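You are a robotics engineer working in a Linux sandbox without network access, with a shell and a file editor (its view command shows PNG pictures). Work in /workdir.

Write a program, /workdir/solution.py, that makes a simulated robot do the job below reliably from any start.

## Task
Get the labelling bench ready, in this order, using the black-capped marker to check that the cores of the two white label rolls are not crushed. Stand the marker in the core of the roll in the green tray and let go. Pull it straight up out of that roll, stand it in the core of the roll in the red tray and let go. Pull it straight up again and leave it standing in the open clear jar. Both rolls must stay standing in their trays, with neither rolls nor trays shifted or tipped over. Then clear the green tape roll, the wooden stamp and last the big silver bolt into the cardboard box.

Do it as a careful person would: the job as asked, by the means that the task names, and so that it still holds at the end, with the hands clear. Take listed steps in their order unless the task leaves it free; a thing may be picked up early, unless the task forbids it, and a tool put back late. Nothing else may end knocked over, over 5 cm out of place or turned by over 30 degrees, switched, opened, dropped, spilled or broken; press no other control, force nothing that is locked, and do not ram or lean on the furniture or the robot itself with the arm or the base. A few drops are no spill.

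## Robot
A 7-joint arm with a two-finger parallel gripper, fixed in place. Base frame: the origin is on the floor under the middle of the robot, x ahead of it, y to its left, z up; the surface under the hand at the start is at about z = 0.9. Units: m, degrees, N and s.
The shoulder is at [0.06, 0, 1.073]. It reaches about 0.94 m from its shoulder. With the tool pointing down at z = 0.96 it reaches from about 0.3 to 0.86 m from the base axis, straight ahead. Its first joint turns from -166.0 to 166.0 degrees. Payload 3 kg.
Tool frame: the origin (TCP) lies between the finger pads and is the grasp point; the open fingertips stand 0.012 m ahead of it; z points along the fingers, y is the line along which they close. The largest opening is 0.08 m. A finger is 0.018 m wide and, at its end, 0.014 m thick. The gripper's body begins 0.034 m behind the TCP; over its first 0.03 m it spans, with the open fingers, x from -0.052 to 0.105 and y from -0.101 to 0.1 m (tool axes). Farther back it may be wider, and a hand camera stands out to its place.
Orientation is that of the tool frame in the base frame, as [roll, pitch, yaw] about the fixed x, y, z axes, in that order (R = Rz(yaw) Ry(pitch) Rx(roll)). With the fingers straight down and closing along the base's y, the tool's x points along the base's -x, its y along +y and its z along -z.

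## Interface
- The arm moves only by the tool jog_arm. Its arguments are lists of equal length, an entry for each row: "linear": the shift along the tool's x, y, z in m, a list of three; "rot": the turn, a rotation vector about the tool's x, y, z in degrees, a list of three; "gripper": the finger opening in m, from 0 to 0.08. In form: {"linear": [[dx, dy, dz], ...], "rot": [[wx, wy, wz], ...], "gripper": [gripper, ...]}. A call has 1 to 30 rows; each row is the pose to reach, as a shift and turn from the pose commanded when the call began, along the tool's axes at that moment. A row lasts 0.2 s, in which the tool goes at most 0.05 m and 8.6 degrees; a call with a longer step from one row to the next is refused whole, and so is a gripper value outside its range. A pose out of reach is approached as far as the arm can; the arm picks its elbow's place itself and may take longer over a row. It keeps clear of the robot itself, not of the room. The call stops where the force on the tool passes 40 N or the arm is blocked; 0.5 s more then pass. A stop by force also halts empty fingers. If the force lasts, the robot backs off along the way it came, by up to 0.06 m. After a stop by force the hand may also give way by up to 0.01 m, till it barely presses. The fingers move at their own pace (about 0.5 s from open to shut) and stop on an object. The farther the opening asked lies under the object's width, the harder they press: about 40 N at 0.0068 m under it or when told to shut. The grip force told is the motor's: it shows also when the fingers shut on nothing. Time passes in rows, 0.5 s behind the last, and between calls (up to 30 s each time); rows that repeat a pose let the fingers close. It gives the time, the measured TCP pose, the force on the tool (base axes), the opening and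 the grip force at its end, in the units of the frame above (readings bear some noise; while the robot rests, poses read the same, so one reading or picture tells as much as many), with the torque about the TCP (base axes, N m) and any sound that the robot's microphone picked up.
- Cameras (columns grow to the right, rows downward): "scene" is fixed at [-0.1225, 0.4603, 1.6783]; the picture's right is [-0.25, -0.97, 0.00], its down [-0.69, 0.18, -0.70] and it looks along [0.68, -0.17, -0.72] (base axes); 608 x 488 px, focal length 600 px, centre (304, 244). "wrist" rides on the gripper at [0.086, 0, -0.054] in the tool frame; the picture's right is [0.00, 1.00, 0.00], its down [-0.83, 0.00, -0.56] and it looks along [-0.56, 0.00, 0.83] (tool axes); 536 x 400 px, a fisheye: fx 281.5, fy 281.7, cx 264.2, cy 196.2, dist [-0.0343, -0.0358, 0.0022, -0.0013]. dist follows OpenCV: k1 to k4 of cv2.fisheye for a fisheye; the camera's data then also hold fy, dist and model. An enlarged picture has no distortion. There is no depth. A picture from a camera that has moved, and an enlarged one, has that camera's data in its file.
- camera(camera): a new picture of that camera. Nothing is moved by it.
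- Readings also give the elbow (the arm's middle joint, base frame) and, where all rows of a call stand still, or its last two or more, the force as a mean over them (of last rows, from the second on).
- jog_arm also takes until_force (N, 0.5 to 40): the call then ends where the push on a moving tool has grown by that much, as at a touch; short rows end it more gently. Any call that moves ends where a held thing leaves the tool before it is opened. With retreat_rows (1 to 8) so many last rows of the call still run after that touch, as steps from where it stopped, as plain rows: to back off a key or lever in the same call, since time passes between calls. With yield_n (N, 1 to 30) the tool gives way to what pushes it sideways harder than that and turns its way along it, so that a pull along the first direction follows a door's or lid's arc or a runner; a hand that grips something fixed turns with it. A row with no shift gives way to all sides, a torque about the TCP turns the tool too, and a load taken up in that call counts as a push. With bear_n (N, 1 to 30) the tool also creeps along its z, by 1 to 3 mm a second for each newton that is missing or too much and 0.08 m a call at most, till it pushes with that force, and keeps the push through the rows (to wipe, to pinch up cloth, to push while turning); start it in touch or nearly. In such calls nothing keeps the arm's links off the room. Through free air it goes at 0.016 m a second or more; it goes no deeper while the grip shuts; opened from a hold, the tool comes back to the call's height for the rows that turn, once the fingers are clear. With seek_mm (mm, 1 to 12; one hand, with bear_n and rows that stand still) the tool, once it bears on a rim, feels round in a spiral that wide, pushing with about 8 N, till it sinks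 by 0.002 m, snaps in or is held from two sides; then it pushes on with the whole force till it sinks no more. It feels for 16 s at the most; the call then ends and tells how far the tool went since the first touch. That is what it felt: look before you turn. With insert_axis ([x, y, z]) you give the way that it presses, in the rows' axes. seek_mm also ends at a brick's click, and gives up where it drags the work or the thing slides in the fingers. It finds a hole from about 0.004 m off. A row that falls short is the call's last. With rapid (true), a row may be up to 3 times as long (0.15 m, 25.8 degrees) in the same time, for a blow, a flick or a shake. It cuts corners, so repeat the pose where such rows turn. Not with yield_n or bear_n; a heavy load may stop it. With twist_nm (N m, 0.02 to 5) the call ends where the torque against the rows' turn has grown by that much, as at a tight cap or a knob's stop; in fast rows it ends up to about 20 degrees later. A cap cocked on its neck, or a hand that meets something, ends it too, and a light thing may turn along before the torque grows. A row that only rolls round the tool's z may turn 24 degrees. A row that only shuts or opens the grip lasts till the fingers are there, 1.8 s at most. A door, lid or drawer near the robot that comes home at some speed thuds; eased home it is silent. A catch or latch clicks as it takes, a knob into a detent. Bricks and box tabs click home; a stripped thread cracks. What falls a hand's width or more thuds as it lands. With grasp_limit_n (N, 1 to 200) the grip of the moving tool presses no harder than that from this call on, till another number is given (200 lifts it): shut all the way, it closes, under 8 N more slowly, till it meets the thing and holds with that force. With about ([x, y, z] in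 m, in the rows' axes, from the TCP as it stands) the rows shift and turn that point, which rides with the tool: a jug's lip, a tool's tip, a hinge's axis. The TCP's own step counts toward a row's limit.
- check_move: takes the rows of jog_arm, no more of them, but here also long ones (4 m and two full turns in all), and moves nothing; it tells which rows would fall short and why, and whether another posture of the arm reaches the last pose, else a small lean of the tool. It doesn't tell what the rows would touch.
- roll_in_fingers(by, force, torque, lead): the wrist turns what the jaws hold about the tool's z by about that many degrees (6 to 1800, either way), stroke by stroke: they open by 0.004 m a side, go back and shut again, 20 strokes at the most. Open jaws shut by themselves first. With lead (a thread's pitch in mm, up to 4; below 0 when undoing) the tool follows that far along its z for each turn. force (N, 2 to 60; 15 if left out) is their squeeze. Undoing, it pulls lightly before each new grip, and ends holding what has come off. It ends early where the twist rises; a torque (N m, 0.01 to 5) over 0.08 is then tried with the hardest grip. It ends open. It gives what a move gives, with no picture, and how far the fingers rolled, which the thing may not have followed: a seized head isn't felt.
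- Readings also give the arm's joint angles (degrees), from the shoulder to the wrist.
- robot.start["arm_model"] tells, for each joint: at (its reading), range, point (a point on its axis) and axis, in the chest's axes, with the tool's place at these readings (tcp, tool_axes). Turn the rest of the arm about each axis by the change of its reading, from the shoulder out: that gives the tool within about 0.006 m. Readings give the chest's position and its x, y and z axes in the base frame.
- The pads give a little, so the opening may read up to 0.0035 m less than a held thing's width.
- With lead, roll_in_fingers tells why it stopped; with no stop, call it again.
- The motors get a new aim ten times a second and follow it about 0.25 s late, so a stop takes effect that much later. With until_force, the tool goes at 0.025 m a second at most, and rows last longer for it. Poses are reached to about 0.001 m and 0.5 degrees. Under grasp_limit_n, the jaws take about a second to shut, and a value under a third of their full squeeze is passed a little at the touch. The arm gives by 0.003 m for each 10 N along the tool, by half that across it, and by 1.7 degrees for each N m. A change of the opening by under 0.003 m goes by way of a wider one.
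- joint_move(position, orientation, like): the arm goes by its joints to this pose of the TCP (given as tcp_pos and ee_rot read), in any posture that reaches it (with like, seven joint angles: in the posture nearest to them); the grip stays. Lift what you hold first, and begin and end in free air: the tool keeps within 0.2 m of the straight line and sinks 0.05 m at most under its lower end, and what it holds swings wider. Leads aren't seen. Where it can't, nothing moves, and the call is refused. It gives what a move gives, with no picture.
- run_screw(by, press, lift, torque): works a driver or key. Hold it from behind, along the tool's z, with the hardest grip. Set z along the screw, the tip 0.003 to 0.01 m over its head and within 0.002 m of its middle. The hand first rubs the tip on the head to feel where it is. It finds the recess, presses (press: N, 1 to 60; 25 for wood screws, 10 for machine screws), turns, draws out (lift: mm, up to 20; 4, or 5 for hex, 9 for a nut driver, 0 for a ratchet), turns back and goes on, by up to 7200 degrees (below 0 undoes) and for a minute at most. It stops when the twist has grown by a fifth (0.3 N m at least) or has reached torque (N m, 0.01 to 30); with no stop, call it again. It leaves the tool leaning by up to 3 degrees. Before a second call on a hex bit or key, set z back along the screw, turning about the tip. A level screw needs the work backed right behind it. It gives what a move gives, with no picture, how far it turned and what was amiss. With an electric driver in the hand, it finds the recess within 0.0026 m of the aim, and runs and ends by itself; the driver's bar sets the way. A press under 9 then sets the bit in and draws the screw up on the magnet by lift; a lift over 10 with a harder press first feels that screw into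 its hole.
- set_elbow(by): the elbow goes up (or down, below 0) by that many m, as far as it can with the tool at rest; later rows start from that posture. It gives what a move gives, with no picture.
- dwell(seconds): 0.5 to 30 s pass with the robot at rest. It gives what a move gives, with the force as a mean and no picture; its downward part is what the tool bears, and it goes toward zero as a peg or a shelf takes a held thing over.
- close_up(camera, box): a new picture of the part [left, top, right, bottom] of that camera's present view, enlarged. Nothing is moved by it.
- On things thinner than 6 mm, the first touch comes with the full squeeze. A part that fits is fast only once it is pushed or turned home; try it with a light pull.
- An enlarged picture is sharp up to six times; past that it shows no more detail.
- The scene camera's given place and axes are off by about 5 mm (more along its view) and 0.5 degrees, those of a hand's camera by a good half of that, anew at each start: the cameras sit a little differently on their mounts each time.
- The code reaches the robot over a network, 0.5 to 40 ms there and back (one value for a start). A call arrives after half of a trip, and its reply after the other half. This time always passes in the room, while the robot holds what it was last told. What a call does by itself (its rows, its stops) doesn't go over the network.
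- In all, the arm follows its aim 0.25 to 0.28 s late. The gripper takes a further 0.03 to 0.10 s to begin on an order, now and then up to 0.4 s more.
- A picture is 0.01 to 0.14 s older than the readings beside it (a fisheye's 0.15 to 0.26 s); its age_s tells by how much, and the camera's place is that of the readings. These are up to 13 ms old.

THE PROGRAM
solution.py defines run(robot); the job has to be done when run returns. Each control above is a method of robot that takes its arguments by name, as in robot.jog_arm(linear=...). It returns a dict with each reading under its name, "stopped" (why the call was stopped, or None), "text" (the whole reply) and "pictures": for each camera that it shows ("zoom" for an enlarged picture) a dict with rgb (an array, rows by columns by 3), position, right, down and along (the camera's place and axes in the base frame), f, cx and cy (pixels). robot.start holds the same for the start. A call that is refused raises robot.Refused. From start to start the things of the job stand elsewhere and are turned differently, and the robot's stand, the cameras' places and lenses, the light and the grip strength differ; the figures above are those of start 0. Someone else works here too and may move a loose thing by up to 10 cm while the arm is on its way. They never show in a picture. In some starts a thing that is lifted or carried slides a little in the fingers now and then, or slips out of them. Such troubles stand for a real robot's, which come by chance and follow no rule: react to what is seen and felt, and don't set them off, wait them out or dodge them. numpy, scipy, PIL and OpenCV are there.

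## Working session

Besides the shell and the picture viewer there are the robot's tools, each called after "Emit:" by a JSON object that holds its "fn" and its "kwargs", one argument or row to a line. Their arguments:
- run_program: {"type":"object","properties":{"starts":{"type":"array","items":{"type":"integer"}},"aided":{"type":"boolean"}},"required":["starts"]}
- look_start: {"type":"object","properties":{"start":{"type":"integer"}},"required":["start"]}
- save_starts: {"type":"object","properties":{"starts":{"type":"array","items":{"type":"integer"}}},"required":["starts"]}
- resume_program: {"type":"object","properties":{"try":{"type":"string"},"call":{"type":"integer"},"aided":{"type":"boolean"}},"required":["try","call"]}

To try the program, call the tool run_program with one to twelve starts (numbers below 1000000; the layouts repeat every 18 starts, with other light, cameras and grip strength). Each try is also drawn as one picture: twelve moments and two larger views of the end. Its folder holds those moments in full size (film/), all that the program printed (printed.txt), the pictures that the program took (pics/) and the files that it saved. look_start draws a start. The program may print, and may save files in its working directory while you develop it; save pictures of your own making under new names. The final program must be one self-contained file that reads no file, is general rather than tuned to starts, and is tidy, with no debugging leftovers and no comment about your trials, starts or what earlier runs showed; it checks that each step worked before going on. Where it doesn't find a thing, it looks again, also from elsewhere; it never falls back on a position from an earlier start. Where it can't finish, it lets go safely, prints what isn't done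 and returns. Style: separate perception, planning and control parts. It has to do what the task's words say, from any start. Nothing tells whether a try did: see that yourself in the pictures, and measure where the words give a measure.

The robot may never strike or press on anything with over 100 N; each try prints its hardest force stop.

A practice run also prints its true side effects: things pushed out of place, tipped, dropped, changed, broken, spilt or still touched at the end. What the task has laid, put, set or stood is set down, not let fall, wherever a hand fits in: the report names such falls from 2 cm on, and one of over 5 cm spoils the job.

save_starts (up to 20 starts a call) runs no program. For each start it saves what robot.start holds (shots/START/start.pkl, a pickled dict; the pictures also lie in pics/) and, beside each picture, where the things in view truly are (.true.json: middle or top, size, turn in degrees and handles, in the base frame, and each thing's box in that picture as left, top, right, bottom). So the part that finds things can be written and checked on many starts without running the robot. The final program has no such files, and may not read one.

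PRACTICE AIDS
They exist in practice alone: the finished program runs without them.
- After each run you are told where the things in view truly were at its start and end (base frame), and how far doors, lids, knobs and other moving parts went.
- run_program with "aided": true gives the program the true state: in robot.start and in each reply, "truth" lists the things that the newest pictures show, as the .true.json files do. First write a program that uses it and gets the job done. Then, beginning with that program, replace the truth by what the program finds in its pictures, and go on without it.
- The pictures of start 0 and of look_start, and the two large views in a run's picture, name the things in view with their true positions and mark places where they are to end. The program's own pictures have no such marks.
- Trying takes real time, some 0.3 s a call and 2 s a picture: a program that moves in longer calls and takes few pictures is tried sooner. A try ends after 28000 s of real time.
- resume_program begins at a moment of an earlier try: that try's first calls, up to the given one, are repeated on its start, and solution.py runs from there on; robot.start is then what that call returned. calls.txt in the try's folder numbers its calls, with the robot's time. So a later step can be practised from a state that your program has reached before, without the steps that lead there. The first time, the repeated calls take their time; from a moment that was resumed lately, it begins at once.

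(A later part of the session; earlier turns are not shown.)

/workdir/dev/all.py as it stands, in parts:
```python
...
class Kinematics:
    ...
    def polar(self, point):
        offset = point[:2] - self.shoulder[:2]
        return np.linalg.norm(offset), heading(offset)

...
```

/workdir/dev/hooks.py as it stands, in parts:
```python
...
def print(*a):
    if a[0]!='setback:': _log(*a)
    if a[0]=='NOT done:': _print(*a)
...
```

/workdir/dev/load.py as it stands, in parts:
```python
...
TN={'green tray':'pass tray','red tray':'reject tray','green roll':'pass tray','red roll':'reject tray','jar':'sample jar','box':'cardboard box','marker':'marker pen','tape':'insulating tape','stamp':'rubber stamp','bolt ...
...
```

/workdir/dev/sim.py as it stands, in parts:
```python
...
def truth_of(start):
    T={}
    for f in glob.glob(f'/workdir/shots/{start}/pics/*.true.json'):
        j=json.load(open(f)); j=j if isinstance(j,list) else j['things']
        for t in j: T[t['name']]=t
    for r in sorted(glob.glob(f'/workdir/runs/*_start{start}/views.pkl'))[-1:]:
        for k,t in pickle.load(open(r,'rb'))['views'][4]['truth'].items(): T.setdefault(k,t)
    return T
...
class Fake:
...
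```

```bash
cd /workdir; cat src/e_job.py
```

```text
# ==================================================================================================
# The job: what is known of the bench
# ==================================================================================================

class World:
    """The things on the bench as they were last seen."""

    def __init__(self):
        self.mount, self.bench = Pose(), NOMINAL_BENCH
        self.things = {}
        self.boxed = []
        self.furniture = self.bare = np.zeros((0, 3))

    def __getitem__(self, name):
        if name not in self.things:
            raise Setback(f"the {name} was not found")
        return self.things[name]

    def others(self, name):
        """The things that can hide the named one."""
        own_pair = {name, name.replace("roll", "tray"), name.replace("tray", "roll")}
        if name == "box":
            own_pair.update(self.boxed)
        return [thing for other, thing in self.things.items() if other not in own_pair]

    def obstacles(self, without=()):
        tops = [thing.top for name, thing in self.things.items() if name not in without]
        return Obstacles(self.bench, np.vstack(tops + [self.furniture]))

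    def search(self, name, views, near, reach, fallen=False):
        """Looks for a thing in some views, and notes it if it is found."""
        before = self.things.get(name)
        shapes = [before.shape] if before else [SHAPES[name]] + fallen * FALLEN.get(name, [])
        found = [find_on_bench(views, shape, self.bench, near, reach, self.others(name))
                 for shape in shapes]
        thing = max(filter(None, found), key=lambda thing: thing.match, default=None)
        if thing:
            self.things[name] = thing
        if thing and before and name == "box":
            for inside in self.boxed:
                self.move(inside, displacement(before, thing))
        return thing

    def move(self, name, motion):
        self.things[name] = Thing(self[name].shape, motion @ self[name].pose)

    def search_all(self, names, views, middle, fallen=False):
        for name in names:
            tray = self.things.get(name.replace("roll", "tray")) if "roll" in name else None
            if tray:
                self.search(name, views, tray.middle, 0.03)
            elif "roll" not in name:
                self.search(name, views, middle, 0.55, fallen)

    def track(self, view, but=()):
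        """Follows up the things that a view does not show where they were."""
        for name, thing in list(self.things.items()):
            if name not in (*but, *self.boxed) and np.linalg.norm(thing.middle - view.camera.p) < 0.45:
                fit = OutlineFit([view], [view.unhidden(self.others(name))], thing.shape, thing.pose)
                match = fit.match(thing.pose)
                if match is not None and match < thing.shape.least_match:
                    self.search(name, [view], thing.middle, 0.13)


# ==================================================================================================
# The job: getting about, looking and handling
# ==================================================================================================

SURVEY_HEIGHT = 1.26
# Radius, degrees from the middle of the work, the camera's side from outward, lean.
SURVEY = [(0.46, 30, 180, 0), (0.48, 0, 180, 0), (0.52, -27, 180, 0), (0.66, -14, 270, 12),
          (0.64, 20, 110, 12)]
WIDER_SURVEY = [(0.45, 55, 180, 0), (0.42, 15, 180, 25), (0.42, -15, 180, 25), (0.5, -55, 180, 0)]
EMPTY_WIDTH = 0.004


class Worker:
    """The arm together with what it knows of the bench and of the thing in its fingers."""

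    def __init__(self, robot):
        self.arm, self.kinematics, self.world = Arm(robot), Kinematics(robot.start), World()
        self.azimuth = self.work_azimuth(View(robot.start["pictures"]["scene"]))
        self.middle = self.kinematics.from_polar(0.62, self.azimuth, 0)
        self.held_name = self.held = None       # the thing in the fingers, posed in the tool frame
        self.taken_as = np.eye(3)               # the tool's orientation as it took that thing
        self.lost = set()                       # things that are no longer where they were noted
        self.marker_in = None

    # ---- getting about

    def travel(self, goal):
        """Goes to a pose over all obstacles; False if no way was found."""
        path = plan_route(self.kinematics, self.world.obstacles(), self.arm.pose, self.arm.joints,
                          goal, self.arm.width, self.held)
        if path is None:
            return False
        if path[0].p[2] > self.arm.pose.p[2] + 0.002:
            self.arm.move(path[0])
        self.arm.follow(path[1:])
        if path[-1].p[2] > goal.p[2] + 0.002:
            self.arm.move(goal)
        return True

    def travel_to_any(self, poses, what):
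        for pose in itertools.islice(poses, 12):
            if self.travel(pose):
                return pose
        raise Setback(f"there is no free way to {what}")

    def clear_of_things(self, pose):
        """The pose, raised as far as the hand and its load need."""
        boxes = hand_boxes(pose, self.arm.width, self.held)
        return pose.shifted(UP * max(0, self.world.obstacles().lift_needed(boxes, 0.012, 0.02)))

    # ---- looking

    def look(self):
        """A view from here; the things in it that have been moved are followed up."""
        view = self.arm.look(self.world.mount)
        if self.held:
            view.clear = view.unhidden([Thing(self.held.shape, view.tool @ self.held.pose)])
        self.world.track(view, but=[*self.lost, self.marker_in and "marker"])
        return view

    def look_at(self, point, distance=0.2, side=0.0, **options):
        """A view of a point from the robot's side of it, or from so far round it."""
        yaw = self.kinematics.polar(point)[1] + np.pi + side
        self.travel_to_any(viewpoints(self.kinematics, self.world.obstacles(), point, distance, yaw,
                                      self.arm.width, self.held, **options), "a viewpoint")
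        return self.look()

    def work_azimuth(self, scene):
        """The direction from the robot in which the scene camera shows the trays and the box."""
        ahead = self.kinematics.polar(self.arm.pose.p)[1]
        seen = [find_on_bench([scene], SHAPES[name], NOMINAL_BENCH,
                              self.kinematics.from_polar(0.3, ahead, 0), 0.75)
                for name in ("red tray", "box")]
        return np.mean([self.kinematics.polar(thing.middle)[1] for thing in seen if thing] or [ahead])

    def views_from_above(self, stations):
        if self.arm.pose.p[2] < SURVEY_HEIGHT and not self.world.things:
            self.arm.move(self.arm.pose.at_height(SURVEY_HEIGHT))
        views = []
        for radius, offset, side, lean in stations:
            azimuth = self.azimuth + np.radians(offset)
            if self.travel(Pose(self.kinematics.from_polar(radius, azimuth, SURVEY_HEIGHT),
                                tool_down(azimuth + np.radians(side), np.radians(lean)))):
                views.append(self.arm.look(self.world.mount))
        return views

    def recalibrate(self, views):
        self.world.mount, self.world.bench = calibrate(views, self.middle)
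        for view in views:
            view.camera = view.given @ self.world.mount

    def map_furniture(self, views):
        world = self.world
        world.furniture, world.bare = survey_bench(views, world.bench, self.middle, world.things.values())

    def survey(self):
        """Finds all the things and the furniture, and how the camera sits on the hand."""
        world = self.world
        views = self.views_from_above(SURVEY)
        self.recalibrate(views)
        world.search_all(SHAPES, views, self.middle)
        missing = [name for name in SHAPES if name not in world.things]
        if missing:
            views += self.views_from_above(WIDER_SURVEY)
            world.search_all(missing, views, self.middle)
        self.map_furniture(views)
        views += [self.look_at(world["green roll"].middle, 0.24, np.radians(side), leans=leans)
                  for side, leans in ((-80, (24, 12)), (0, (-12, 0)), (110, (24, 12)))]
        self.recalibrate(views)
        for name, thing in list(world.things.items()):
            world.search(name, views, thing.middle, 0.02)
        self.map_furniture(views)

    def find_nearby(self, name):
        """Looks for a thing round where it was noted; tells whether it is there."""
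        self.lost.add(name)
        last = self.world[name]
        views = [self.look_at(last.middle, 0.3, side) for side in (-0.9, 0.9)]
        del self.world.things[name]
        if self.world.search(name, views, last.middle, 0.25, fallen=True):
            self.lost.discard(name)
        return name in self.world.things

    def find_again(self, name):
        """Looks for a thing round where it was, and then over the whole bench."""
        if name in self.world.things and self.find_nearby(name):
            return
        views = []
        for stations in (SURVEY, WIDER_SURVEY):
            views += self.views_from_above(stations)
            self.world.search_all([name], views, self.middle, fallen=True)
            if name in self.world.things:
                self.lost.discard(name)
                return
        raise Setback(f"the {name} was not found")

    def measure(self, name, view):
        """Measures a thing anew in a close view, or looks for it if it is not there."""
        if not any(self.world.search(name, [view], self.world[name].middle, reach)
                   for reach in (0.02, 0.13)):
            self.find_again(name)

    def remeasure(self, name, distance=0.2):
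        """Goes to look at a thing from close by, till it is found where it is expected."""
        for _ in range(3):
            if name in self.lost or name not in self.world.things:
                self.find_again(name)
            before = self.world[name]
            view = self.look_at(before.middle, distance)
            self.measure(name, view)
            if same_place(before, self.world[name], 0.025):
                return view
        raise Setback(f"the {name} does not stay in place")

    # ---- taking hold and letting go

    def grasps(self, name, choices, rise=HOVER):
        return feasible(self.kinematics, self.world.obstacles([name]), choices, rise)

    def pick(self, name, plan):
        """Takes a thing off the bench by the first of plan()'s grasps; False if there is none."""
        self.arm.set_fingers(OPEN)
        self.remeasure(name)
        for _ in range(4):
            grasp = next((grasp for grasp in itertools.islice(plan(), 8)
                          if self.travel(grasp.pose.shifted(UP * HOVER))), None)
            if grasp is None:
                return False
            before = self.world[name]
            self.measure(name, self.look())
            if not same_place(before, self.world[name]):
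                continue
            pose = displacement(before, self.world[name]) @ grasp.pose
            if self.world.obstacles([name]).lift_needed(hand_boxes(pose, grasp.opening), 0.001) > 0.001:
                continue
            self.arm.set_fingers(grasp.opening)
            self.come_down(pose, onto_bench=name == "bolt")
            self.close_on(name, grasp.width)
            self.arm.rise(0.03)
            self.check_hold()
            return True
        raise Setback(f"the {name} does not stay in place")

    def come_down(self, pose, onto_bench=False):
        self.arm.move(pose.shifted(UP * 0.035), 0.02)
        self.arm.settle(pose.shifted(UP * 0.035))
        touched = self.arm.feel(pose.shifted(UP * 0.003 * onto_bench))
        if onto_bench and not touched:
            touched = self.arm.feel(pose.shifted(-UP * 0.004), 0.0007, 2)
        if touched and self.arm.pose.p[2] > pose.p[2] + 0.004:
            raise Setback("the fingers met something on their way down")
        if touched:
            self.arm.rise(0.001)

    def close_on(self, name, width):
        self.arm.grip()
        if abs(self.arm.width - width) > 0.007:
            raise Setback(f"the fingers closed to {self.arm.width:.3f} m, not on the {name}")
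        thing = self.world.things.pop(name)
        self.held_name, self.held = name, Thing(thing.shape, self.arm.pose.inverse() @ thing.pose)
        self.taken_as = self.arm.pose.R

    def check_hold(self):
        if self.arm.width < EMPTY_WIDTH:
            raise Setback(f"the {self.held_name} has slipped out of the fingers")

    def let_go(self, opening):
        self.world.things[self.held_name] = Thing(self.held.shape, self.arm.pose @ self.held.pose)
        self.held_name = self.held = None
        self.arm.set_fingers(min(opening, OPEN))

    def set_down(self, suits=lambda thing: True):
        """Sets the held thing down on open bench, in a place that suits."""
        world, opening = self.world, self.arm.width + 0.02
        obstacles = world.obstacles()
        for pose in layings(self.held, self.taken_as, self.arm.pose.p, world.bare, world.bench):
            if (obstacles.crowding(hand_boxes(pose.shifted(UP * 0.005), opening, self.held)) == 0
                    and suits(Thing(self.held.shape, pose @ self.held.pose))
                    and reachable(self.kinematics, obstacles, pose, HOVER)
                    and self.travel(pose.shifted(UP * 0.035))):
                self.arm.feel(pose.shifted(UP * 0.001), 0.002)
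                self.check_hold()
                self.let_go(opening)
                self.arm.rise(HOVER)
                return
        raise Setback(f"there is no free place for the {self.held_name}")

    def back_off(self):
        """Takes stock after a setback and brings the hand up into free air."""
        if self.held and self.arm.width < EMPTY_WIDTH:
            name = self.held_name
            self.let_go(0.01)
            self.lost.add(name)
            self.world.move(name, Pose(UP * (self.world.bench - self.world[name].top[:, 2].min())))
        elif not self.held and self.arm.opening == 0:
            self.arm.set_fingers(min(OPEN, self.arm.width + 0.014))
        below = self.world.bench + 0.2 - self.arm.pose.p[2]
        if below > 0:
            self.arm.feel(self.arm.pose.shifted(UP * min(below, 0.1)), 0.005, 10)


# ==================================================================================================
# The job: its steps
# ==================================================================================================

# The floor's and the rim's height, and the most that the marker can lean inside.
HOLDERS = {"green roll": (TRAY_FLOOR, ROLL_TOP, 0.2), "red roll": (TRAY_FLOOR, ROLL_TOP, 0.2),
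           "jar": (JAR_FLOOR, JAR_TOP, 0.56)}
GRASPS = {"tape": tape_grasps, "stamp": stamp_grasps, "bolt": bolt_grasps}
LEAST_CHANGE = 120      # square millimetres of the box's inside that a new thing changes at least
TRIES = 7


class Job(Worker):
    def __init__(self, robot):
        super().__init__(robot)
        self.box_before = None          # the box's inside before the thing in hand went in
        self.blocked_spots = []         # where the hand has met something in the box

    def steps(self):
        return ([("find the things on the bench", self.survey)]
                + [(f"stand the marker in the {name}", functools.partial(self.stand_marker, name))
                   for name in HOLDERS]
                + [(f"put the {name} in the box", functools.partial(self.put_in_box, name))
                   for name in GRASPS])

    def attempt(self, step):
        """Does a step, trying again after each setback; False if it could not be done."""
        for _ in range(TRIES):
            try:
                step()
                return True
            except Setback as setback:
                print("setback:", setback)
                with contextlib.suppress(Setback):
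                    self.back_off()
        return False

    def finish(self):
        """Leaves the hand empty and clear of everything."""
        if self.held:
            self.set_down()
        self.back_off()
        self.arm.set_fingers(OPEN)

    # ---- the marker

    def foot(self, holder):
        return np.append(self.world[holder].pose.p[:2], self.world.bench + HOLDERS[holder][0])

    def see_marker_in(self, holder):
        """Whether the marker stands in a holder; notes where it is if so."""
        _, rim, most_lean = HOLDERS[holder]
        for side in (0, 1.2):
            view = self.look_at(self.foot(holder) + UP * 0.09, 0.2, side, leans=(0, -12))
            marker = find_standing_marker(view, self.foot(holder), rim, most_lean)
            if marker:
                self.world.things["marker"], self.marker_in = marker, holder
                self.lost.discard("marker")
                return True
        self.lost.add("marker")
        self.marker_in = None
        return False

    def locate_marker(self):
        """Finds the marker again, in one of its holders or else on the bench."""
        last, self.marker_in = self.world.things.get("marker"), None
        nearby = [holder for holder in HOLDERS
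                  if last is None or np.linalg.norm((last.middle - self.foot(holder))[:2]) < 0.08]
        if not any(self.see_marker_in(holder) for holder in nearby):
            self.find_again("marker")

    def take_lying_marker(self):
        def grasps(kind, marker=None):
            return self.grasps("marker", kind(marker or self.world["marker"], self.world.bench))

        def easy_to_take(marker):
            return any(grasp.cost == 0 for grasp in self.grasps(
                "marker", marker_grasps_to_stand(marker, self.world.bench)[:1]))

        for _ in range(2):
            if self.pick("marker", lambda: grasps(marker_grasps_to_stand)):
                return
            if not self.pick("marker", lambda: grasps(marker_grasps_to_shift)):
                break
            self.set_down(easy_to_take)
        raise Setback("there is no free way to take hold of the marker")

    def pull_marker_out(self):
        holder = self.marker_in
        _, rim, most_lean = HOLDERS[holder]
        self.arm.set_fingers(OPEN)
        choices = marker_grasps_from_above(self.world["marker"], self.world[holder])
        for choice in choices:
            choice.cost += angle_between(choice.pose.R, self.arm.pose.R) / 2
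        hover = self.travel_to_any((choice.pose.shifted(UP * 0.055) for choice in
                                    self.grasps("marker", choices, 0.12)), "the marker's cap")
        marker = find_standing_marker(self.look(), self.foot(holder), rim, most_lean)
        if marker is None:
            self.lost.add("marker")
            raise Setback(f"the marker is no longer in the {holder}")
        self.world.things["marker"] = marker
        grasp = min(marker_grasps_from_above(marker, self.world[holder]),
                    key=lambda choice: angle_between(choice.pose.R, hover.R))
        self.come_down(grasp.pose)
        self.close_on("marker", grasp.width)
        self.lift_marker_out()

    def lift_marker_out(self):
        """Pulls the marker straight up, far enough for its tail to clear the rim after a slide."""
        holder = self.marker_in
        top = self.world.bench + HOLDERS[holder][1] + MARKER_LENGTH + 0.012
        if self.arm.feel(self.arm.pose.at_height(top), 0.005, 6):
            raise Setback(f"the marker did not come out of the {holder}")
        self.check_hold()
        self.marker_in = None

    def measure_held_marker(self):
        """Measures how the marker sits in the fingers; tells how far its tail has moved."""
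        view = self.look()
        self.check_hold()
        axis = self.held.pose.R[:, 2]
        between_pads = Pose(self.held.pose.p * [1, 0, 1],
                            turn(swing(axis, unit(axis * [1, 0, 1]))) @ self.held.pose.R)
        pose = find_held_marker(view, between_pads)
        if pose is None:
            raise Setback("the marker cannot be made out in the fingers")
        before, self.held = self.held, Thing(self.held.shape, pose)
        return np.linalg.norm(pose.p - before.pose.p)

    def bring_marker_to(self, holder):
        """Brings the marker upright beside a holder, and makes sure of the holder's place."""
        floor, rim, _ = HOLDERS[holder]
        rise = rim - floor + 0.04
        for _ in range(3):
            before = self.world[holder]
            stands = feasible(self.kinematics, self.world.obstacles(),
                              marker_stands(self.held, self.foot(holder), self.arm.pose), rise)
            self.travel_to_any((self.clear_of_things(stand.pose.shifted(
                UP * rise + stand.pose.R @ [0, side, -0.12] * [1, 1, 0]))
                for stand in stands for side in (-0.03, 0.03)), f"the {holder}")
            self.measure_held_marker()
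            seen = self.world.search(holder, [self.look()], before.middle, 0.02)
            if seen and same_place(before, seen, 0.005):
                if self.arm.pose.R[2, 2] > -0.9:        # seen at a slant, so less exactly
                    self.world.things[holder] = before
                return
            self.remeasure(holder, 0.24)
        raise Setback(f"the {holder} does not stay in place")

    def lower_marker_into(self, holder):
        floor, rim, _ = HOLDERS[holder]
        aimed_at = self.world[holder]

        def tail_at(height):
            foot = self.foot(holder) + UP * (height - floor)
            return marker_stands(self.held, foot, self.arm.pose)[0].pose

        if not self.travel(tail_at(rim + 0.03)):
            raise Setback(f"there is no free way to the {holder}")
        for _ in range(4):
            self.arm.settle(tail_at(rim + 0.015))
            if self.measure_held_marker() < 0.0012:
                break
        if not same_place(aimed_at, self.world[holder]):
            raise Setback(f"the {holder} has been moved")
        self.world.things[holder] = aimed_at
        self.arm.settle(tail_at(rim + 0.008))
        if self.arm.feel(tail_at(rim - 0.01), 0.0015, 2) or self.arm.feel(tail_at(floor + 0.025)):
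            raise Setback(f"the marker met something on its way into the {holder}")
        self.arm.feel(tail_at(floor - 0.008), 0.002, 2)
        self.check_hold()

    def stand_marker(self, holder):
        if "marker" in self.lost:
            self.locate_marker()
        if self.marker_in == holder:
            return
        if self.held and self.marker_in:
            self.lift_marker_out()
        elif self.marker_in:
            self.pull_marker_out()
        elif not self.held:
            self.take_lying_marker()
        self.measure_held_marker()
        self.bring_marker_to(holder)
        self.lower_marker_into(holder)
        self.let_go(0.05)
        self.marker_in = holder
        self.arm.rise(0.055)
        self.arm.set_fingers(OPEN)
        if not self.see_marker_in(holder):
            raise Setback(f"the marker is not seen standing in the {holder}")

    # ---- the box

    def placements(self, name, held, taken_as, width):
        world, obstacles, out_of_reach = self.world, self.world.obstacles([name]), []
        for choice in box_placements(held, np.arcsin(taken_as[2, 0]), width + 0.008, world["box"],
                                     [world[other] for other in world.boxed], obstacles,
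                                     tilt_cost=15 if name == "stamp" else 2, keep_room=name == "tape"):
            if any(np.linalg.norm(choice.pose.p[:2] - spot) < 0.015 for spot in self.blocked_spots):
                continue
            if sum(np.allclose(choice.pose.R, R) for R in out_of_reach) >= 3:
                continue
            if reachable(self.kinematics, obstacles, choice.pose, 0.12 - choice.fall):
                yield choice
            else:
                out_of_reach.append(choice.pose.R)

    def grasps_for_box(self, name):
        """Grasps on a thing, ranked also by how well they let the hand leave it in the box."""
        thing, ranked, known = self.world[name], [], {}
        for grasp in self.grasps(name, GRASPS[name](thing, self.world.bench), 0.11):
            held = Thing(thing.shape, grasp.pose.inverse() @ thing.pose)
            corners = held.pose.apply(thing.shape.corners)
            kind = tuple(np.round(np.append(corners.min(0), corners.max(0)) / 0.005))
            if kind not in known:
                if ranked and len(known) >= (6 if name == "stamp" else 2):
                    break
                known[kind] = next(self.placements(name, held, grasp.pose.R, grasp.width), None)
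            if known[kind]:
                ranked.append((grasp.cost + known[kind].cost, grasp))
        return [grasp for _, grasp in sorted(ranked, key=lambda entry: entry[0])]

    def look_into_box(self):
        self.arm.set_fingers(OPEN)
        return box_pattern(self.remeasure("box", 0.22), self.world["box"])

    def arrived_in_box(self, name, noted):
        """Whether the box shows something new; if so, notes the thing as being in it."""
        pattern = self.look_into_box()
        if changed_area(self.box_before, pattern) < LEAST_CHANGE:
            return False
        self.world.things[name] = noted
        self.world.boxed.append(name)
        self.lost.discard(name)
        self.box_before, self.blocked_spots = pattern, []
        return True

    def carry_over_box(self, name):
        """Carries the held thing to above its place in the box, and tells that place."""
        for _ in range(3):
            choices = self.placements(name, self.held, self.taken_as, self.arm.width)
            choice = next((choice for choice in itertools.islice(choices, 12)
                           if self.travel(choice.pose.shifted(UP * (0.115 - choice.fall)))), None)
            if choice is None:
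                raise Setback(f"there is no free way into the box for the {name}")
            self.check_hold()
            before = self.world["box"]
            self.measure("box", self.look())
            if same_place(before, self.world["box"], 0.008):
                return replace(choice, pose=displacement(before, self.world["box"]) @ choice.pose)
        raise Setback("the box does not stay in place")

    def lower_into_box(self, name, place):
        self.arm.settle(place.pose.shifted(UP * (0.105 - place.fall)))
        if not self.arm.feel(place.pose.shifted(UP * 0.008)):
            self.arm.feel(place.pose.shifted(-UP * 0.004 * (place.fall < 0.002)), 0.001, 2)
        self.check_hold()
        fall = place.fall + self.arm.pose.p[2] - place.pose.p[2]
        if fall > 0.06:
            self.blocked_spots.append(place.pose.p[:2])
            raise Setback(f"the {name} met something on its way into the box")
        self.let_go(place.opening)
        self.world.move(name, Pose(-UP * fall))
        self.lost.add(name)
        self.arm.rise(0.075)

    def put_in_box(self, name):
        world = self.world
        if self.box_before is None:
            self.box_before = self.look_into_box()
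        if name in self.lost and name in world.things:
            noted = world[name]
            by_box = np.linalg.norm((noted.middle - world["box"].middle)[:2]) < 0.2
            if not self.find_nearby(name) and by_box and self.arrived_in_box(name, noted):
                return
        if not self.held and not self.pick(name, lambda: self.grasps_for_box(name)):
            raise Setback(f"there is no free way to take hold of the {name}")
        self.lower_into_box(name, self.carry_over_box(name))
        if not self.arrived_in_box(name, world[name]):
            raise Setback(f"the {name} is not seen in the box")


def run(robot):
    job = Job(robot)
    steps = job.steps()
    while steps and job.attempt(steps[0][1]):
        print("done:", steps.pop(0)[0])
    job.attempt(job.finish)
    for words, _ in steps:
        print("NOT done:", words)
```

```bash
cd /workdir; cat dev/hooks.py dev/sim.py dev/sum.sh dev/rv.py dev/load.py; ls runs shots; ls shots/0 shots/0/pics; python3 -c "
import pickle
s=pickle.load(open('shots/0/start.pkl','rb'))
print(s['arm_model'])"
```

```text
# ---- DEV HOOKS
import time as _time, pickle as _pickle, traceback as _tb
_TN={'green tray':'pass tray','red tray':'reject tray','green roll':'pass tray','red roll':'reject tray','jar':'sample jar','box':'cardboard box','marker':'marker pen','tape':'insulating tape','stamp':'rubber stamp','bolt':'bolt'}
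np.set_printoptions(suppress=True); _LOG=[]; _TR={}; _N=[0]; _t0=_time.time(); _CK=[0]
def _log(*a): _LOG.append(f'[{_N[0]} {_CK[0]:.0f}s] '+' '.join(str(x) for x in a))
class _Robot:
    def __init__(s,r): s._r=r; s.start=r.start; s.Refused=r.Refused; s._note(r.start)
    def _note(s,o):
        for x in o.get('truth',[]) or []:
            if x['name'] in _TN.values():
                old=_TR.get(x['name'])
                if old and np.linalg.norm(np.subtract(old['centre'],x['centre']))>0.0015 and x['name']!=_TN.get(_JOB[0].held_name if _JOB else None): _log('TRUTH moved',x['name'],old['centre'],x['centre'],x.get('yaw'),x.get('tilt'))
                _TR[x['name']]=x
    def __getattr__(s,k):
        f=getattr(s._r,k)
        def g(**kw):
            o=f(**kw); _N[0]+=1; s._note(o); _CK[0]=o.get('clock',_CK[0])
            if o.get('stopped'): _log('STOP',k,o['stopped'][:75],o.get('tcp_pos'),o.get('contact_force'))
            for l in o['text'].split('\n'):
                if 'sound' in l or 'heard' in l: _log('SOUND',l)
            return o
        return g
_JOB=[]; _VIEWS=[]
def _err(name,th):
    t=_TR.get(_TN[name])
    if th is None: return f'{name}:NONE'
    if t is None: return f'{name}:{th.middle.round(3)} m{th.match:.2f}'
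    e=(th.middle-t['centre'])*1e3
    return f'{name}:{e[0]:.1f},{e[1]:.1f},{e[2]:.1f} m{th.match:.2f}'
def _wrap(cls,name,after=None,before=None):
    f=getattr(cls,name)
    def g(s,*a,**k):
        if before: before(s,*a,**k)
        r=f(s,*a,**k)
        if after: after(s,r,*a,**k)
        return r
    setattr(cls,name,g)
def _pose(s): return f'p{s.arm.pose.p.round(4)} yaw{np.degrees(tool_angles(s.arm.pose.R)[0]):.0f} lean{np.degrees(np.arcsin(s.arm.pose.R[2,0])):.0f} q{np.degrees(s.arm.joints).round().astype(int)} w{s.arm.width}'
_wrap(Job,'__init__',lambda s,r,*a:_JOB.append(s))
_wrap(Job,'survey',lambda s,r:_log('survey',(s.world.mount.p*1e3).round(1),np.degrees(rotvec(s.world.mount.R)).round(2),round(s.world.bench,4),' | '.join(_err(n,s.world.things.get(n)) for n in SHAPES)))
_wrap(Job,'measure',lambda s,r,n,*a:_log('measure',_err(n,s.world.things.get(n))))
_wrap(Job,'find_again',before=lambda s,n,*a:_log('FIND AGAIN',n))
_wrap(Job,'find_nearby',lambda s,r,n:_log('NEARBY',r,_err(n,s.world.things.get(n)),s.world.things[n].pose.R[:,2].round(2) if r else '',_TR.get(_TN[n],{}).get('tilt')))
_wrap(Job,'carry_over_box',lambda s,r,n:_log('place',n,round(r.fall,4),round(r.cost,1)))
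_ca=changed_area
def changed_area(*a):
    r=_ca(*a); _log('changed',r); return r
_tk=World.track
def _track(s,*a,**k):
    b=dict(s.things); _tk(s,*a,**k)
    for n in b:
        d=np.linalg.norm(b[n].middle-s.things[n].middle)
        if d>0.004 and n not in s.boxed: _log('TRACKED',f'{d*1e3:.0f}mm',_err(n,s.things[n]))
World.track=_track
_wrap(Job,'close_on',lambda s,r,n,*a:_log('holding',n,_pose(s)))
_wrap(Job,'let_go',before=lambda s,*a:_log('let go',s.held_name,_pose(s),s.arm.reading['contact_force'],'low z',round((s.arm.pose@s.held.pose).apply(s.held.shape.corners)[:,2].min(),4)))
_wrap(Job,'measure_held_marker',lambda s,r,*a:_log(f'held moved {r*1e3:.1f}',(s.held.pose.p*1e3).round(1),s.held.pose.R[:,2].round(3),_err('marker',Thing(s.held.shape,s.arm.pose@s.held.pose,_SH[0])),_TR.get('marker pen',{}).get('tilt')))
_wrap(Job,'see_marker_in',lambda s,r,h:_log('see in',h,r,_err('marker',s.world.things.get('marker')),'lean',np.degrees(np.arccos(s.world.things['marker'].pose.R[2,2])).round(1) if r else None,_TR.get('marker pen',{}).get('tilt')))
_wrap(Arm,'look',lambda s,v,*a:_VIEWS.append(dict(n=_N[0],rgb=v.rgb,given=(v.given.p,v.given.R),tool=(v.tool.p,v.tool.R),opening=v.opening,focal=v.focal,centre=v.centre,dist=v.fisheye,truth=dict(_TR),held=(_JOB[0].held_name,_JOB[0].held.pose.p,_JOB[0].held.pose.R) if _JOB[0].held else None)))
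_SH=[0]; _fm=fit_marker
def fit_marker(*a,**k):
    r=_fm(*a,**k); _SH[0]=r[1]; return r
_si=Setback.__init__
def _sinit(s,*a): _si(s,*a); _log('SETBACK',*a)
Setback.__init__=_sinit
_run=run; _print=print
def print(*a):
    if a[0]!='setback:': _log(*a)
    if a[0]=='NOT done:': _print(*a)
def run(robot):
    try: _run(_Robot(robot))
    except Exception: _log('CRASH',_tb.format_exc()[-1500:]); _print('CRASH')
    open('log.txt','w').write('\n'.join(_LOG)+f'\nreal {_time.time()-_t0:.0f}s cpu {_time.process_time():.0f}s\n')
    w=_JOB[0].world if _JOB else None
    if w: _pickle.dump(dict(views=_VIEWS,mount=(w.mount.p,w.mount.R),bench=w.bench,furniture=w.furniture,bare=w.bare,azimuth=_JOB[0].azimuth,start={k:v for k,v in robot.start.items()}),open('views.pkl','wb'))
"""Planning-only simulation: perception is replaced by the truth."""
from rv import *
import load, traceback
np.set_printoptions(suppress=True,precision=3)
G=load.__dict__
def truth_of(start):
    T={}
    for f in glob.glob(f'/workdir/shots/{start}/pics/*.true.json'):
        j=json.load(open(f)); j=j if isinstance(j,list) else j['things']
        for t in j: T[t['name']]=t
    for r in sorted(glob.glob(f'/workdir/runs/*_start{start}/views.pkl'))[-1:]:
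        for k,t in pickle.load(open(r,'rb'))['views'][4]['truth'].items(): T.setdefault(k,t)
    return T
def thing_of(n,t):
    sh=SHAPES[n]; yaw=np.radians(t['yaw']); return Thing(sh,Pose([*t['centre'][:2],0.9],turn(UP*yaw))@sh.rest)
def frame(T): return Pose([*T['pass tray']['centre'][:2],0],turn(UP*np.radians(T['pass tray']['yaw'])))
def furniture(start,T):
    runs=sorted(glob.glob(f'/workdir/runs/*_start{start}/views.pkl'))
    src=start if runs else 0
    d=pickle.load(open(sorted(glob.glob(f'/workdir/runs/*_start{src}/views.pkl'))[-1],'rb'))
    M=frame(T)@frame(truth_of(src)).inverse()
    return M.apply(d['furniture']),M.apply(d['bare'])
class Fake:
    class Refused(Exception): pass
    def __init__(s,start):
        s.start=pickle.load(open(f'/workdir/shots/{start}/start.pkl','rb')); s.k=Kinematics(s.start)
        s.k.low,s.k.high=np.radians(s.start['arm_model']['range']).T
        s.q=np.radians(s.start['joint angles']); s.pose=Pose(s.start['tcp_pos'],Rotation.from_euler('xyz',s.start['ee_rot'],degrees=True).as_matrix()); s.w=0.08; s.n=0; s.grip=0; s.rows=0
    def read(s,stopped=None):
        return {'tcp_pos':s.pose.p,'ee_rot':Rotation.from_matrix(s.pose.R).as_euler('xyz',degrees=True),'joint angles':np.degrees(s.q),'gripper_width':s.w,'stopped':stopped}
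    def jog_arm(s,linear,rot,gripper,**o):
        s.n+=1; base=s.pose
        for l,r in zip(linear,rot):
            p=base@Pose(l,turn(np.radians(r))); q=s.k.solve(p,s.q); s.rows+=1
            if q is None: return s.read('out of reach')
            s.q,s.pose=q,p
        s.w=max(gripper[-1],s.grip) if gripper[-1]==0 else gripper[-1]
        return s.read()
class V0:
    def __init__(s): s.tool=Pose()
    def unhidden(s,*a): return None
def simulate(start,seed=0,verbose=False,change=None):
    T=truth_of(start); R=Fake(start); log=[]
    things={n:thing_of(n,T[TN[n]]) for n in SHAPES}
    fur,bare=furniture(start,T)
    rng=np.random.default_rng(seed)
    if seed:
        tree=cKDTree(bare[:,:2])
        for n in ('marker','tape','stamp','bolt','jar','box'):
            if rng.random()<(0.5 if n in('jar','box') else 0): continue
            for _ in range(50):
                a=rng.uniform(0,7); mv=Pose(rng.uniform(.03,.1)*np.array([np.cos(a),np.sin(a),0])); m=things[n].middle*[1,1,0]; Rr=turn(UP*rng.uniform(-.4,.4))
                th=Thing(things[n].shape,mv@Pose(m-Rr@m,Rr)@things[n].pose)
                oth=cKDTree(np.vstack([t.top for k,t in things.items() if k!=n]+[fur])[:,:2])
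                if oth.query(th.top[:,:2])[0].min()>0.02 and tree.query(th.top[:,:2])[0].max()<0.012 and 0.36<R.k.polar(th.middle)[0]<0.85 and np.linalg.norm((th.middle-things['box'].middle)[:2])>(0.06 if n!='box' else -1): things[n]=th; break
    if change: change(things,fur,bare)
    class J(Job):
        def work_azimuth(s,scene): return np.mean([s.kinematics.polar(things[n].middle)[1] for n in('red tray','box')])
        def recalibrate(s,v): pass
        def map_furniture(s,v): s.world.furniture,s.world.bare=fur,bare
        def look(s): return V0()
        def close_on(s,n,w):
            R.grip=w; super().close_on(n,w); log.append(f'{n} l{np.degrees(np.arcsin(s.arm.pose.R[2,0])):.0f}')
        def let_go(s,o):
            n=s.held_name; super().let_go(o); things[n]=s.world[n]
        def carry_over_box(s,n):
            c=super().carry_over_box(n); log.append(f'-> l{np.degrees(np.arcsin(c.pose.R[2,0])):.0f} f{c.fall*1e3:.0f} c{c.cost-300*c.fall:.1f}'); return c
    def search(s,name,views,near,reach,fallen=False):
        if name not in s.things: s.things[name]=things[name]
        return s.things[name]
    World.search=search; Arm.look=lambda s,m:V0(); G['View']=lambda *a:None
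    G['find_held_marker']=lambda v,h:h; G['box_pattern']=lambda *a:0; G['changed_area']=lambda *a:1e4
    G['find_standing_marker']=lambda v,foot,*a:Thing(SHAPES['marker'],Pose(foot))
    G['print']=lambda *a:log.append('!!'+str(a[1])) if a[0]!='done:' else None
    G['TRIES']=2
    t=time.time(); job=J(R); steps=job.steps()
    while steps and job.attempt(steps[0][1]): steps.pop(0)
    print(start,seed,'OK  ' if not steps else 'FAIL',f'{time.time()-t:.0f}s r{R.k.polar(things["box"].middle)[0]:.2f}',' '.join(log),flush=True)
    return job
if __name__=='__main__':
    for a in sys.argv[1:]:
        st,_,seed=a.partition(':')
        try: simulate(int(st),int(seed or 0))
        except Exception: print(a,traceback.format_exc()[-600:])
#!/bin/bash
# notable lines of run logs
for r in "$@"; do echo "== $r"; grep -v 'held moved [0-3]\.\|done: \(find\|stand\|put\)\|as much as was asked\|measure \|see in .* True\|\] survey\|holding\|let go\|\] place\|TRUTH moved marker pen \[.*, 0.97[0-9]\] \[.*, 0.97[0-9]\]\|TRUTH.*, 0.9[3-6][0-9]\] \[' $r/log.txt | cut -c1-${W:-150}; grep 'NOT done' $r/log.txt; done
from load import *
def load_run(run):
    d=pickle.load(open(run+'/views.pkl','rb')); m=Pose(*d['mount']); V=[]
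    for v in d['views']:
        p,R=v['given']
        pic=dict(rgb=v['rgb'],position=p,right=R[:,0],down=R[:,1],along=R[:,2],f=v['focal'][0],fy=v['focal'][1],cx=v['centre'][0],cy=v['centre'][1],dist=v['dist'])
        w=View(pic,m,Pose(*v['tool']),v['opening']); w.n=v['n']; w.truth=v['truth']; w.held=v['held']; V.append(w)
    return d,V
def world_of(d,V,n=8):
    w=World(); w.mount=Pose(*d['mount']); w.bench=d['bench']; w.furniture=d['furniture']; w.bare=d['bare']
    k=Kinematics(d['start']); w.search_all(SHAPES,V[:n],k.from_polar(0.62,d['azimuth'],0)); return w,k
def map_image(w,mid):
    im=np.zeros((500,500,3),np.uint8); G=Grid(mid,0.7,0.0028,0)
    for p in w.bare: cv2.circle(im,tuple(G.cells(p).astype(int)),1,(60,120,160),-1)
    for p in np.vstack([w.furniture]+[t.top for t in w.things.values()]): cv2.circle(im,tuple(G.cells(p).astype(int)),1,(255,int((p[2]-0.9)*850),0),-1)
    return im[::-1]
import os
os.environ['OMP_NUM_THREADS']='1'; os.environ['OPENBLAS_NUM_THREADS']='1'
import glob,sys,pickle,time,json
exec(compile(''.join(open(f).read() for f in sorted(glob.glob('/workdir/src/*.py'))),'/workdir/dev/all.py','exec'))
open('/workdir/dev/all.py','w').write(''.join(open(f).read() for f in sorted(glob.glob('/workdir/src/*.py'))))
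cv2.setNumThreads(1)
TN={'green tray':'pass tray','red tray':'reject tray','green roll':'pass tray','red roll':'reject tray','jar':'sample jar','box':'cardboard box','marker':'marker pen','tape':'insulating tape','stamp':'rubber stamp','bolt':'bolt'}
def err(name,th,t):
    if th is None: return f'{name}: NONE'
    ax=th.pose.R[:,2] if name in('marker','bolt') else th.pose.R[:,0]
    if name=='bolt': ax=-ax
    per=th.shape.period
    dy=(np.degrees(heading(ax))-t['yaw']+per/2)%per-per/2 if per else 0
    e=(th.middle-t['centre'])*1e3
    return f'{name}: {e[0]:.1f},{e[1]:.1f},{dy:.0f}d m{th.match:.2f}'
runs:
002_start0
003_start12
004_start0
004_start3
005_start12
006_start0
007_start0
008_start0
008_start3
009_start1
009_start2
009_start4
009_start5
009_start6
009_start7

shots:
0
1
10
11
12
13
14
15
16
17
2
3
4
5
6
7
8
9
shots/0:
pics
start.pkl

shots/0/pics:
000_scene.json
000_scene.png
000_scene.true.json
000_wrist.json
000_wrist.png
000_wrist.true.json
{'at': [22.06, -13.99, 1.21, 103.93, 0.29, 90.05, 23.24], 'range': [[-164.0, 164.0], [-99.0, 99.0], [-164.0, 164.0], [6.0, 174.0], [-164.0, 164.0], [-33.0, 179.0], [-209.0, 119.0]], 'point': [[0.06, 0.0, 0.0], [0.06, 0.0, 0.0], [-0.0108, -0.0287, 0.3066], [0.0627, 0.003, 0.3266], [0.4154, 0.1549, 0.4094], [0.4154, 0.1549, 0.4094], [0.4962, 0.1896, 0.3024]], 'axis': [[0.0, 0.0, 1.0], [-0.3756, 0.9268, 0.0], [-0.224, -0.0908, 0.9704], [-0.3946, 0.9189, -0.0051], [0.9189, 0.3946, 0.0008], [-0.3946, 0.9189, -0.0001], [0.0, -0.0001, -1.0]], 'slides': [False, False, False, False, False, False, False], 'tcp': [0.4962, 0.1896, 0.2024], 'tool_axes': [[-1.0, 0.0, 0.0], [0.0, 1.0, -0.0001], [0.0, -0.0001, -1.0]]}
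```

View /workdir/start0/pics/000_scene.png

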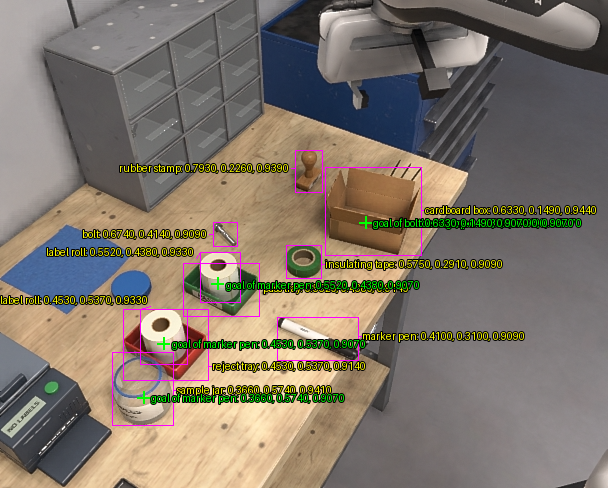

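```bash
cd /workdir/dev; cat > lay.py <<'E'
from sim import *
for st in range(18):
    T=truth_of(st); R=Fake(st); s=f'{st:2d} '
    for n in ('green roll','red roll','jar','marker','tape','stamp','bolt','box'):
        t=T.get(TN[n])
        if t is None: s+=f'{n[:5]} ---- '; continue
        r,a=R.k.polar(np.array(t['centre'])); s+=f'{n[:5]} {r:.2f}/{np.degrees(a):4.0f} '
    print(s, 'boxrel', round((T['cardboard box']['yaw']-np.degrees(R.k.polar(np.array(T['cardboard box']['centre']))[1])+90)%180-90), 'sh',R.k.shoulder.round(3))
E
python3 lay.py; python3 - <<'E'
import json
j=json.load(open('/workdir/shots/0/pics/000_scene.true.json'))
for t in (j if isinstance(j,list) else j['things']): print({k:v for k,v in t.items() if k!='box'})
E
```

```text
 0 green 0.66/  42 red r 0.67/  54 jar 0.65/  62 marke 0.47/  42 tape 0.59/  29 stamp 0.77/  17 bolt 0.74/  34 box 0.59/  15  boxrel 42 sh [ 0.06  -0.     1.073]
 1 green 0.56/ -14 red r 0.54/   1 jar 0.51/  11 marke 0.40/ -14 tape 0.65/ -36 stamp 0.77/ -30 bolt 0.68/ -22 box 0.54/ -45  boxrel 29 sh [ 0.06  -0.     1.073]
 2 green 0.66/  42 red r 0.67/  54 jar 0.65/  62 marke 0.57/  46 tape 0.52/  19 stamp 0.63/  23 bolt 0.67/  14 box 0.84/  12  boxrel 76 sh [0.06  0.    1.073]
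 3 green 0.61/  41 red r 0.62/  55 jar 0.41/  53 marke 0.42/  27 tape 0.61/  12 stamp 0.83/  40 bolt 0.55/  24 box 0.82/  16  boxrel 19 sh [0.06  0.    1.073]
 4 green 0.64/  74 red r 0.72/  84 jar 0.75/  91 marke 0.55/  63 tape 0.53/  49 stamp 0.74/  55 bolt 0.41/  71 box 0.54/  33  boxrel -85 sh [0.06  0.    1.073]
 5 green 0.60/  -8 red r 0.59/   6 jar 0.41/  15 marke 0.41/ -16 tape 0.66/ -18 stamp 0.78/ -39 bolt 0.46/  -5 box 0.58/ -35  boxrel 15 sh [ 0.06  -0.     1.073]
 6 green 0.61/  37 red r 0.61/  50 jar 0.59/  59 marke 0.41/  33 tape 0.49/  38 stamp 0.80/  25 bolt 0.66/  19 box 0.81/  11  boxrel 9 sh [0.06  0.    1.073]
 7 green 0.66/  42 red r 0.66/  54 jar 0.51/  68 marke 0.52/  44 tape 0.86/  29 stamp 0.61/  14 bolt 0.44/  34 box 0.80/   9  boxrel 20 sh [ 0.06  -0.     1.073]
 8 green 0.61/  46 red r 0.63/  59 jar 0.44/  58 marke 0.48/  34 tape 0.80/  30 stamp 0.67/  10 bolt 0.45/  18 box 0.63/  22  boxrel 20 sh [0.06  0.    1.073]
 9 green 0.61/  41 red r 0.62/  55 jar 0.46/  51 marke 0.51/  26 tape 0.74/  33 stamp 0.67/  19 bolt 0.41/  22 box 0.81/  11  boxrel 72 sh [0.06  0.    1.073]
10 green 0.66/  42 red r 0.67/  54 jar 0.49/  67 marke 0.49/  51 tape 0.79/  45 stamp 0.80/  32 bolt 0.64/  31 box 0.68/  22  boxrel 14 sh [0.06  0.    1.073]
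11 green 0.61/  37 red r 0.61/  50 jar 0.42/  51 marke 0.41/  20 tape 0.76/  28 stamp 0.83/  21 bolt 0.70/  21 box 0.76/   7  boxrel 52 sh [ 0.06  -0.     1.073]
12 green 0.56/  41 red r 0.57/  55 jar 0.68/  52 marke 0.41/  42 tape 0.48/  13 stamp 0.78/  20 bolt 0.41/   9 box 0.67/  13  boxrel 8 sh [0.06  0.    1.073]
13 green 0.66/  37 red r 0.66/  50 jar 0.64/  58 marke 0.44/  39 tape 0.52/  12 stamp 0.85/   9 bolt 0.56/  37 box 0.75/  17  boxrel -41 sh [0.06  0.    1.073]
14 green 0.66/  42 red r 0.67/  54 jar 0.65/  62 marke 0.47/  42 tape 0.61/  31 stamp 0.72/  26 bolt 0.63/  15 box 0.82/  12  boxrel 58 sh [0.06  0.    1.073]
15 green 0.56/  36 red r 0.56/  50 jar 0.39/  66 marke 0.37/  34 tape 0.75/  14 stamp 0.68/  36 bolt 0.53/  -3 box 0.55/  16  boxrel 58 sh [ 0.06  -0.     1.073]
16 green 0.56/  36 red r 0.56/  50 jar 0.38/  64 marke 0.41/  49 tape 0.79/  15 stamp 0.71/   7 bolt 0.44/  33 box 0.54/  14  boxrel -72 sh [ 0.06  -0.     1.073]
17 green 0.61/  41 red r 0.62/  55 jar 0.45/  46 marke 0.45/  34 tape 0.77/  20 stamp 0.60/  19 bolt 0.67/  32 box 0.73/   7  boxrel -51 sh [0.06  0.    1.073]
{'name': 'marker pen', 'centre': [0.41, 0.31, 0.909], 'size': [0.135, 0.02, 0.018], 'yaw': -132.0, 'tilt': 0, 'foot_top_z': [0.9, 0.918]}
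{'name': 'pass tray', 'centre': [0.552, 0.438, 0.914], 'size': [0.105, 0.075, 0.028], 'yaw': -135.0, 'tilt': 0, 'foot_top_z': [0.9, 0.928]}
{'name': 'table stand', 'centre': [-0.605, -1.644, 0.37], 'size': [1.616, 1.126, 0.74], 'yaw': -135.0, 'tilt': 0, 'foot_top_z': [0.0, 0.74]}
{'name': 'reject tray', 'centre': [0.453, 0.537, 0.914], 'size': [0.105, 0.075, 0.028], 'yaw': -135.0, 'tilt': 0, 'foot_top_z': [0.9, 0.928]}
{'name': 'sample jar', 'centre': [0.366, 0.574, 0.941], 'size': [0.076, 0.076, 0.083], 'yaw': -135.0, 'tilt': 0, 'foot_top_z': [0.9, 0.983]}
{'name': 'insulating tape', 'centre': [0.575, 0.291, 0.909], 'size': [0.062, 0.062, 0.019], 'yaw': -128.0, 'tilt': 0, 'foot_top_z': [0.9, 0.919]}
{'name': 'cardboard box', 'centre': [0.633, 0.149, 0.944], 'size': [0.151, 0.116, 0.088], 'yaw': 57.0, 'tilt': 0, 'foot_top_z': [0.9, 0.988]}
{'name': 'rubber stamp', 'centre': [0.793, 0.226, 0.939], 'size': [0.062, 0.032, 0.078], 'yaw': -44.0, 'tilt': 0, 'foot_top_z': [0.9, 0.978], 'handles': [[0.793, 0.226, 0.961]]}
{'name': 'bolt', 'centre': [0.674, 0.414, 0.909], 'size': [0.058, 0.02, 0.017], 'yaw': -155.0, 'tilt': 0, 'foot_top_z': [0.9, 0.917]}
{'name': 'label roll', 'centre': [0.552, 0.438, 0.933], 'size': [0.06, 0.057, 0.058], 'yaw': -135.0, 'tilt': 0, 'foot_top_z': [0.904, 0.962]}
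{'name': 'label roll', 'centre': [0.453, 0.537, 0.933], 'size': [0.06, 0.057, 0.058], 'yaw': -135.0, 'tilt': 0, 'foot_top_z': [0.904, 0.962]}
```

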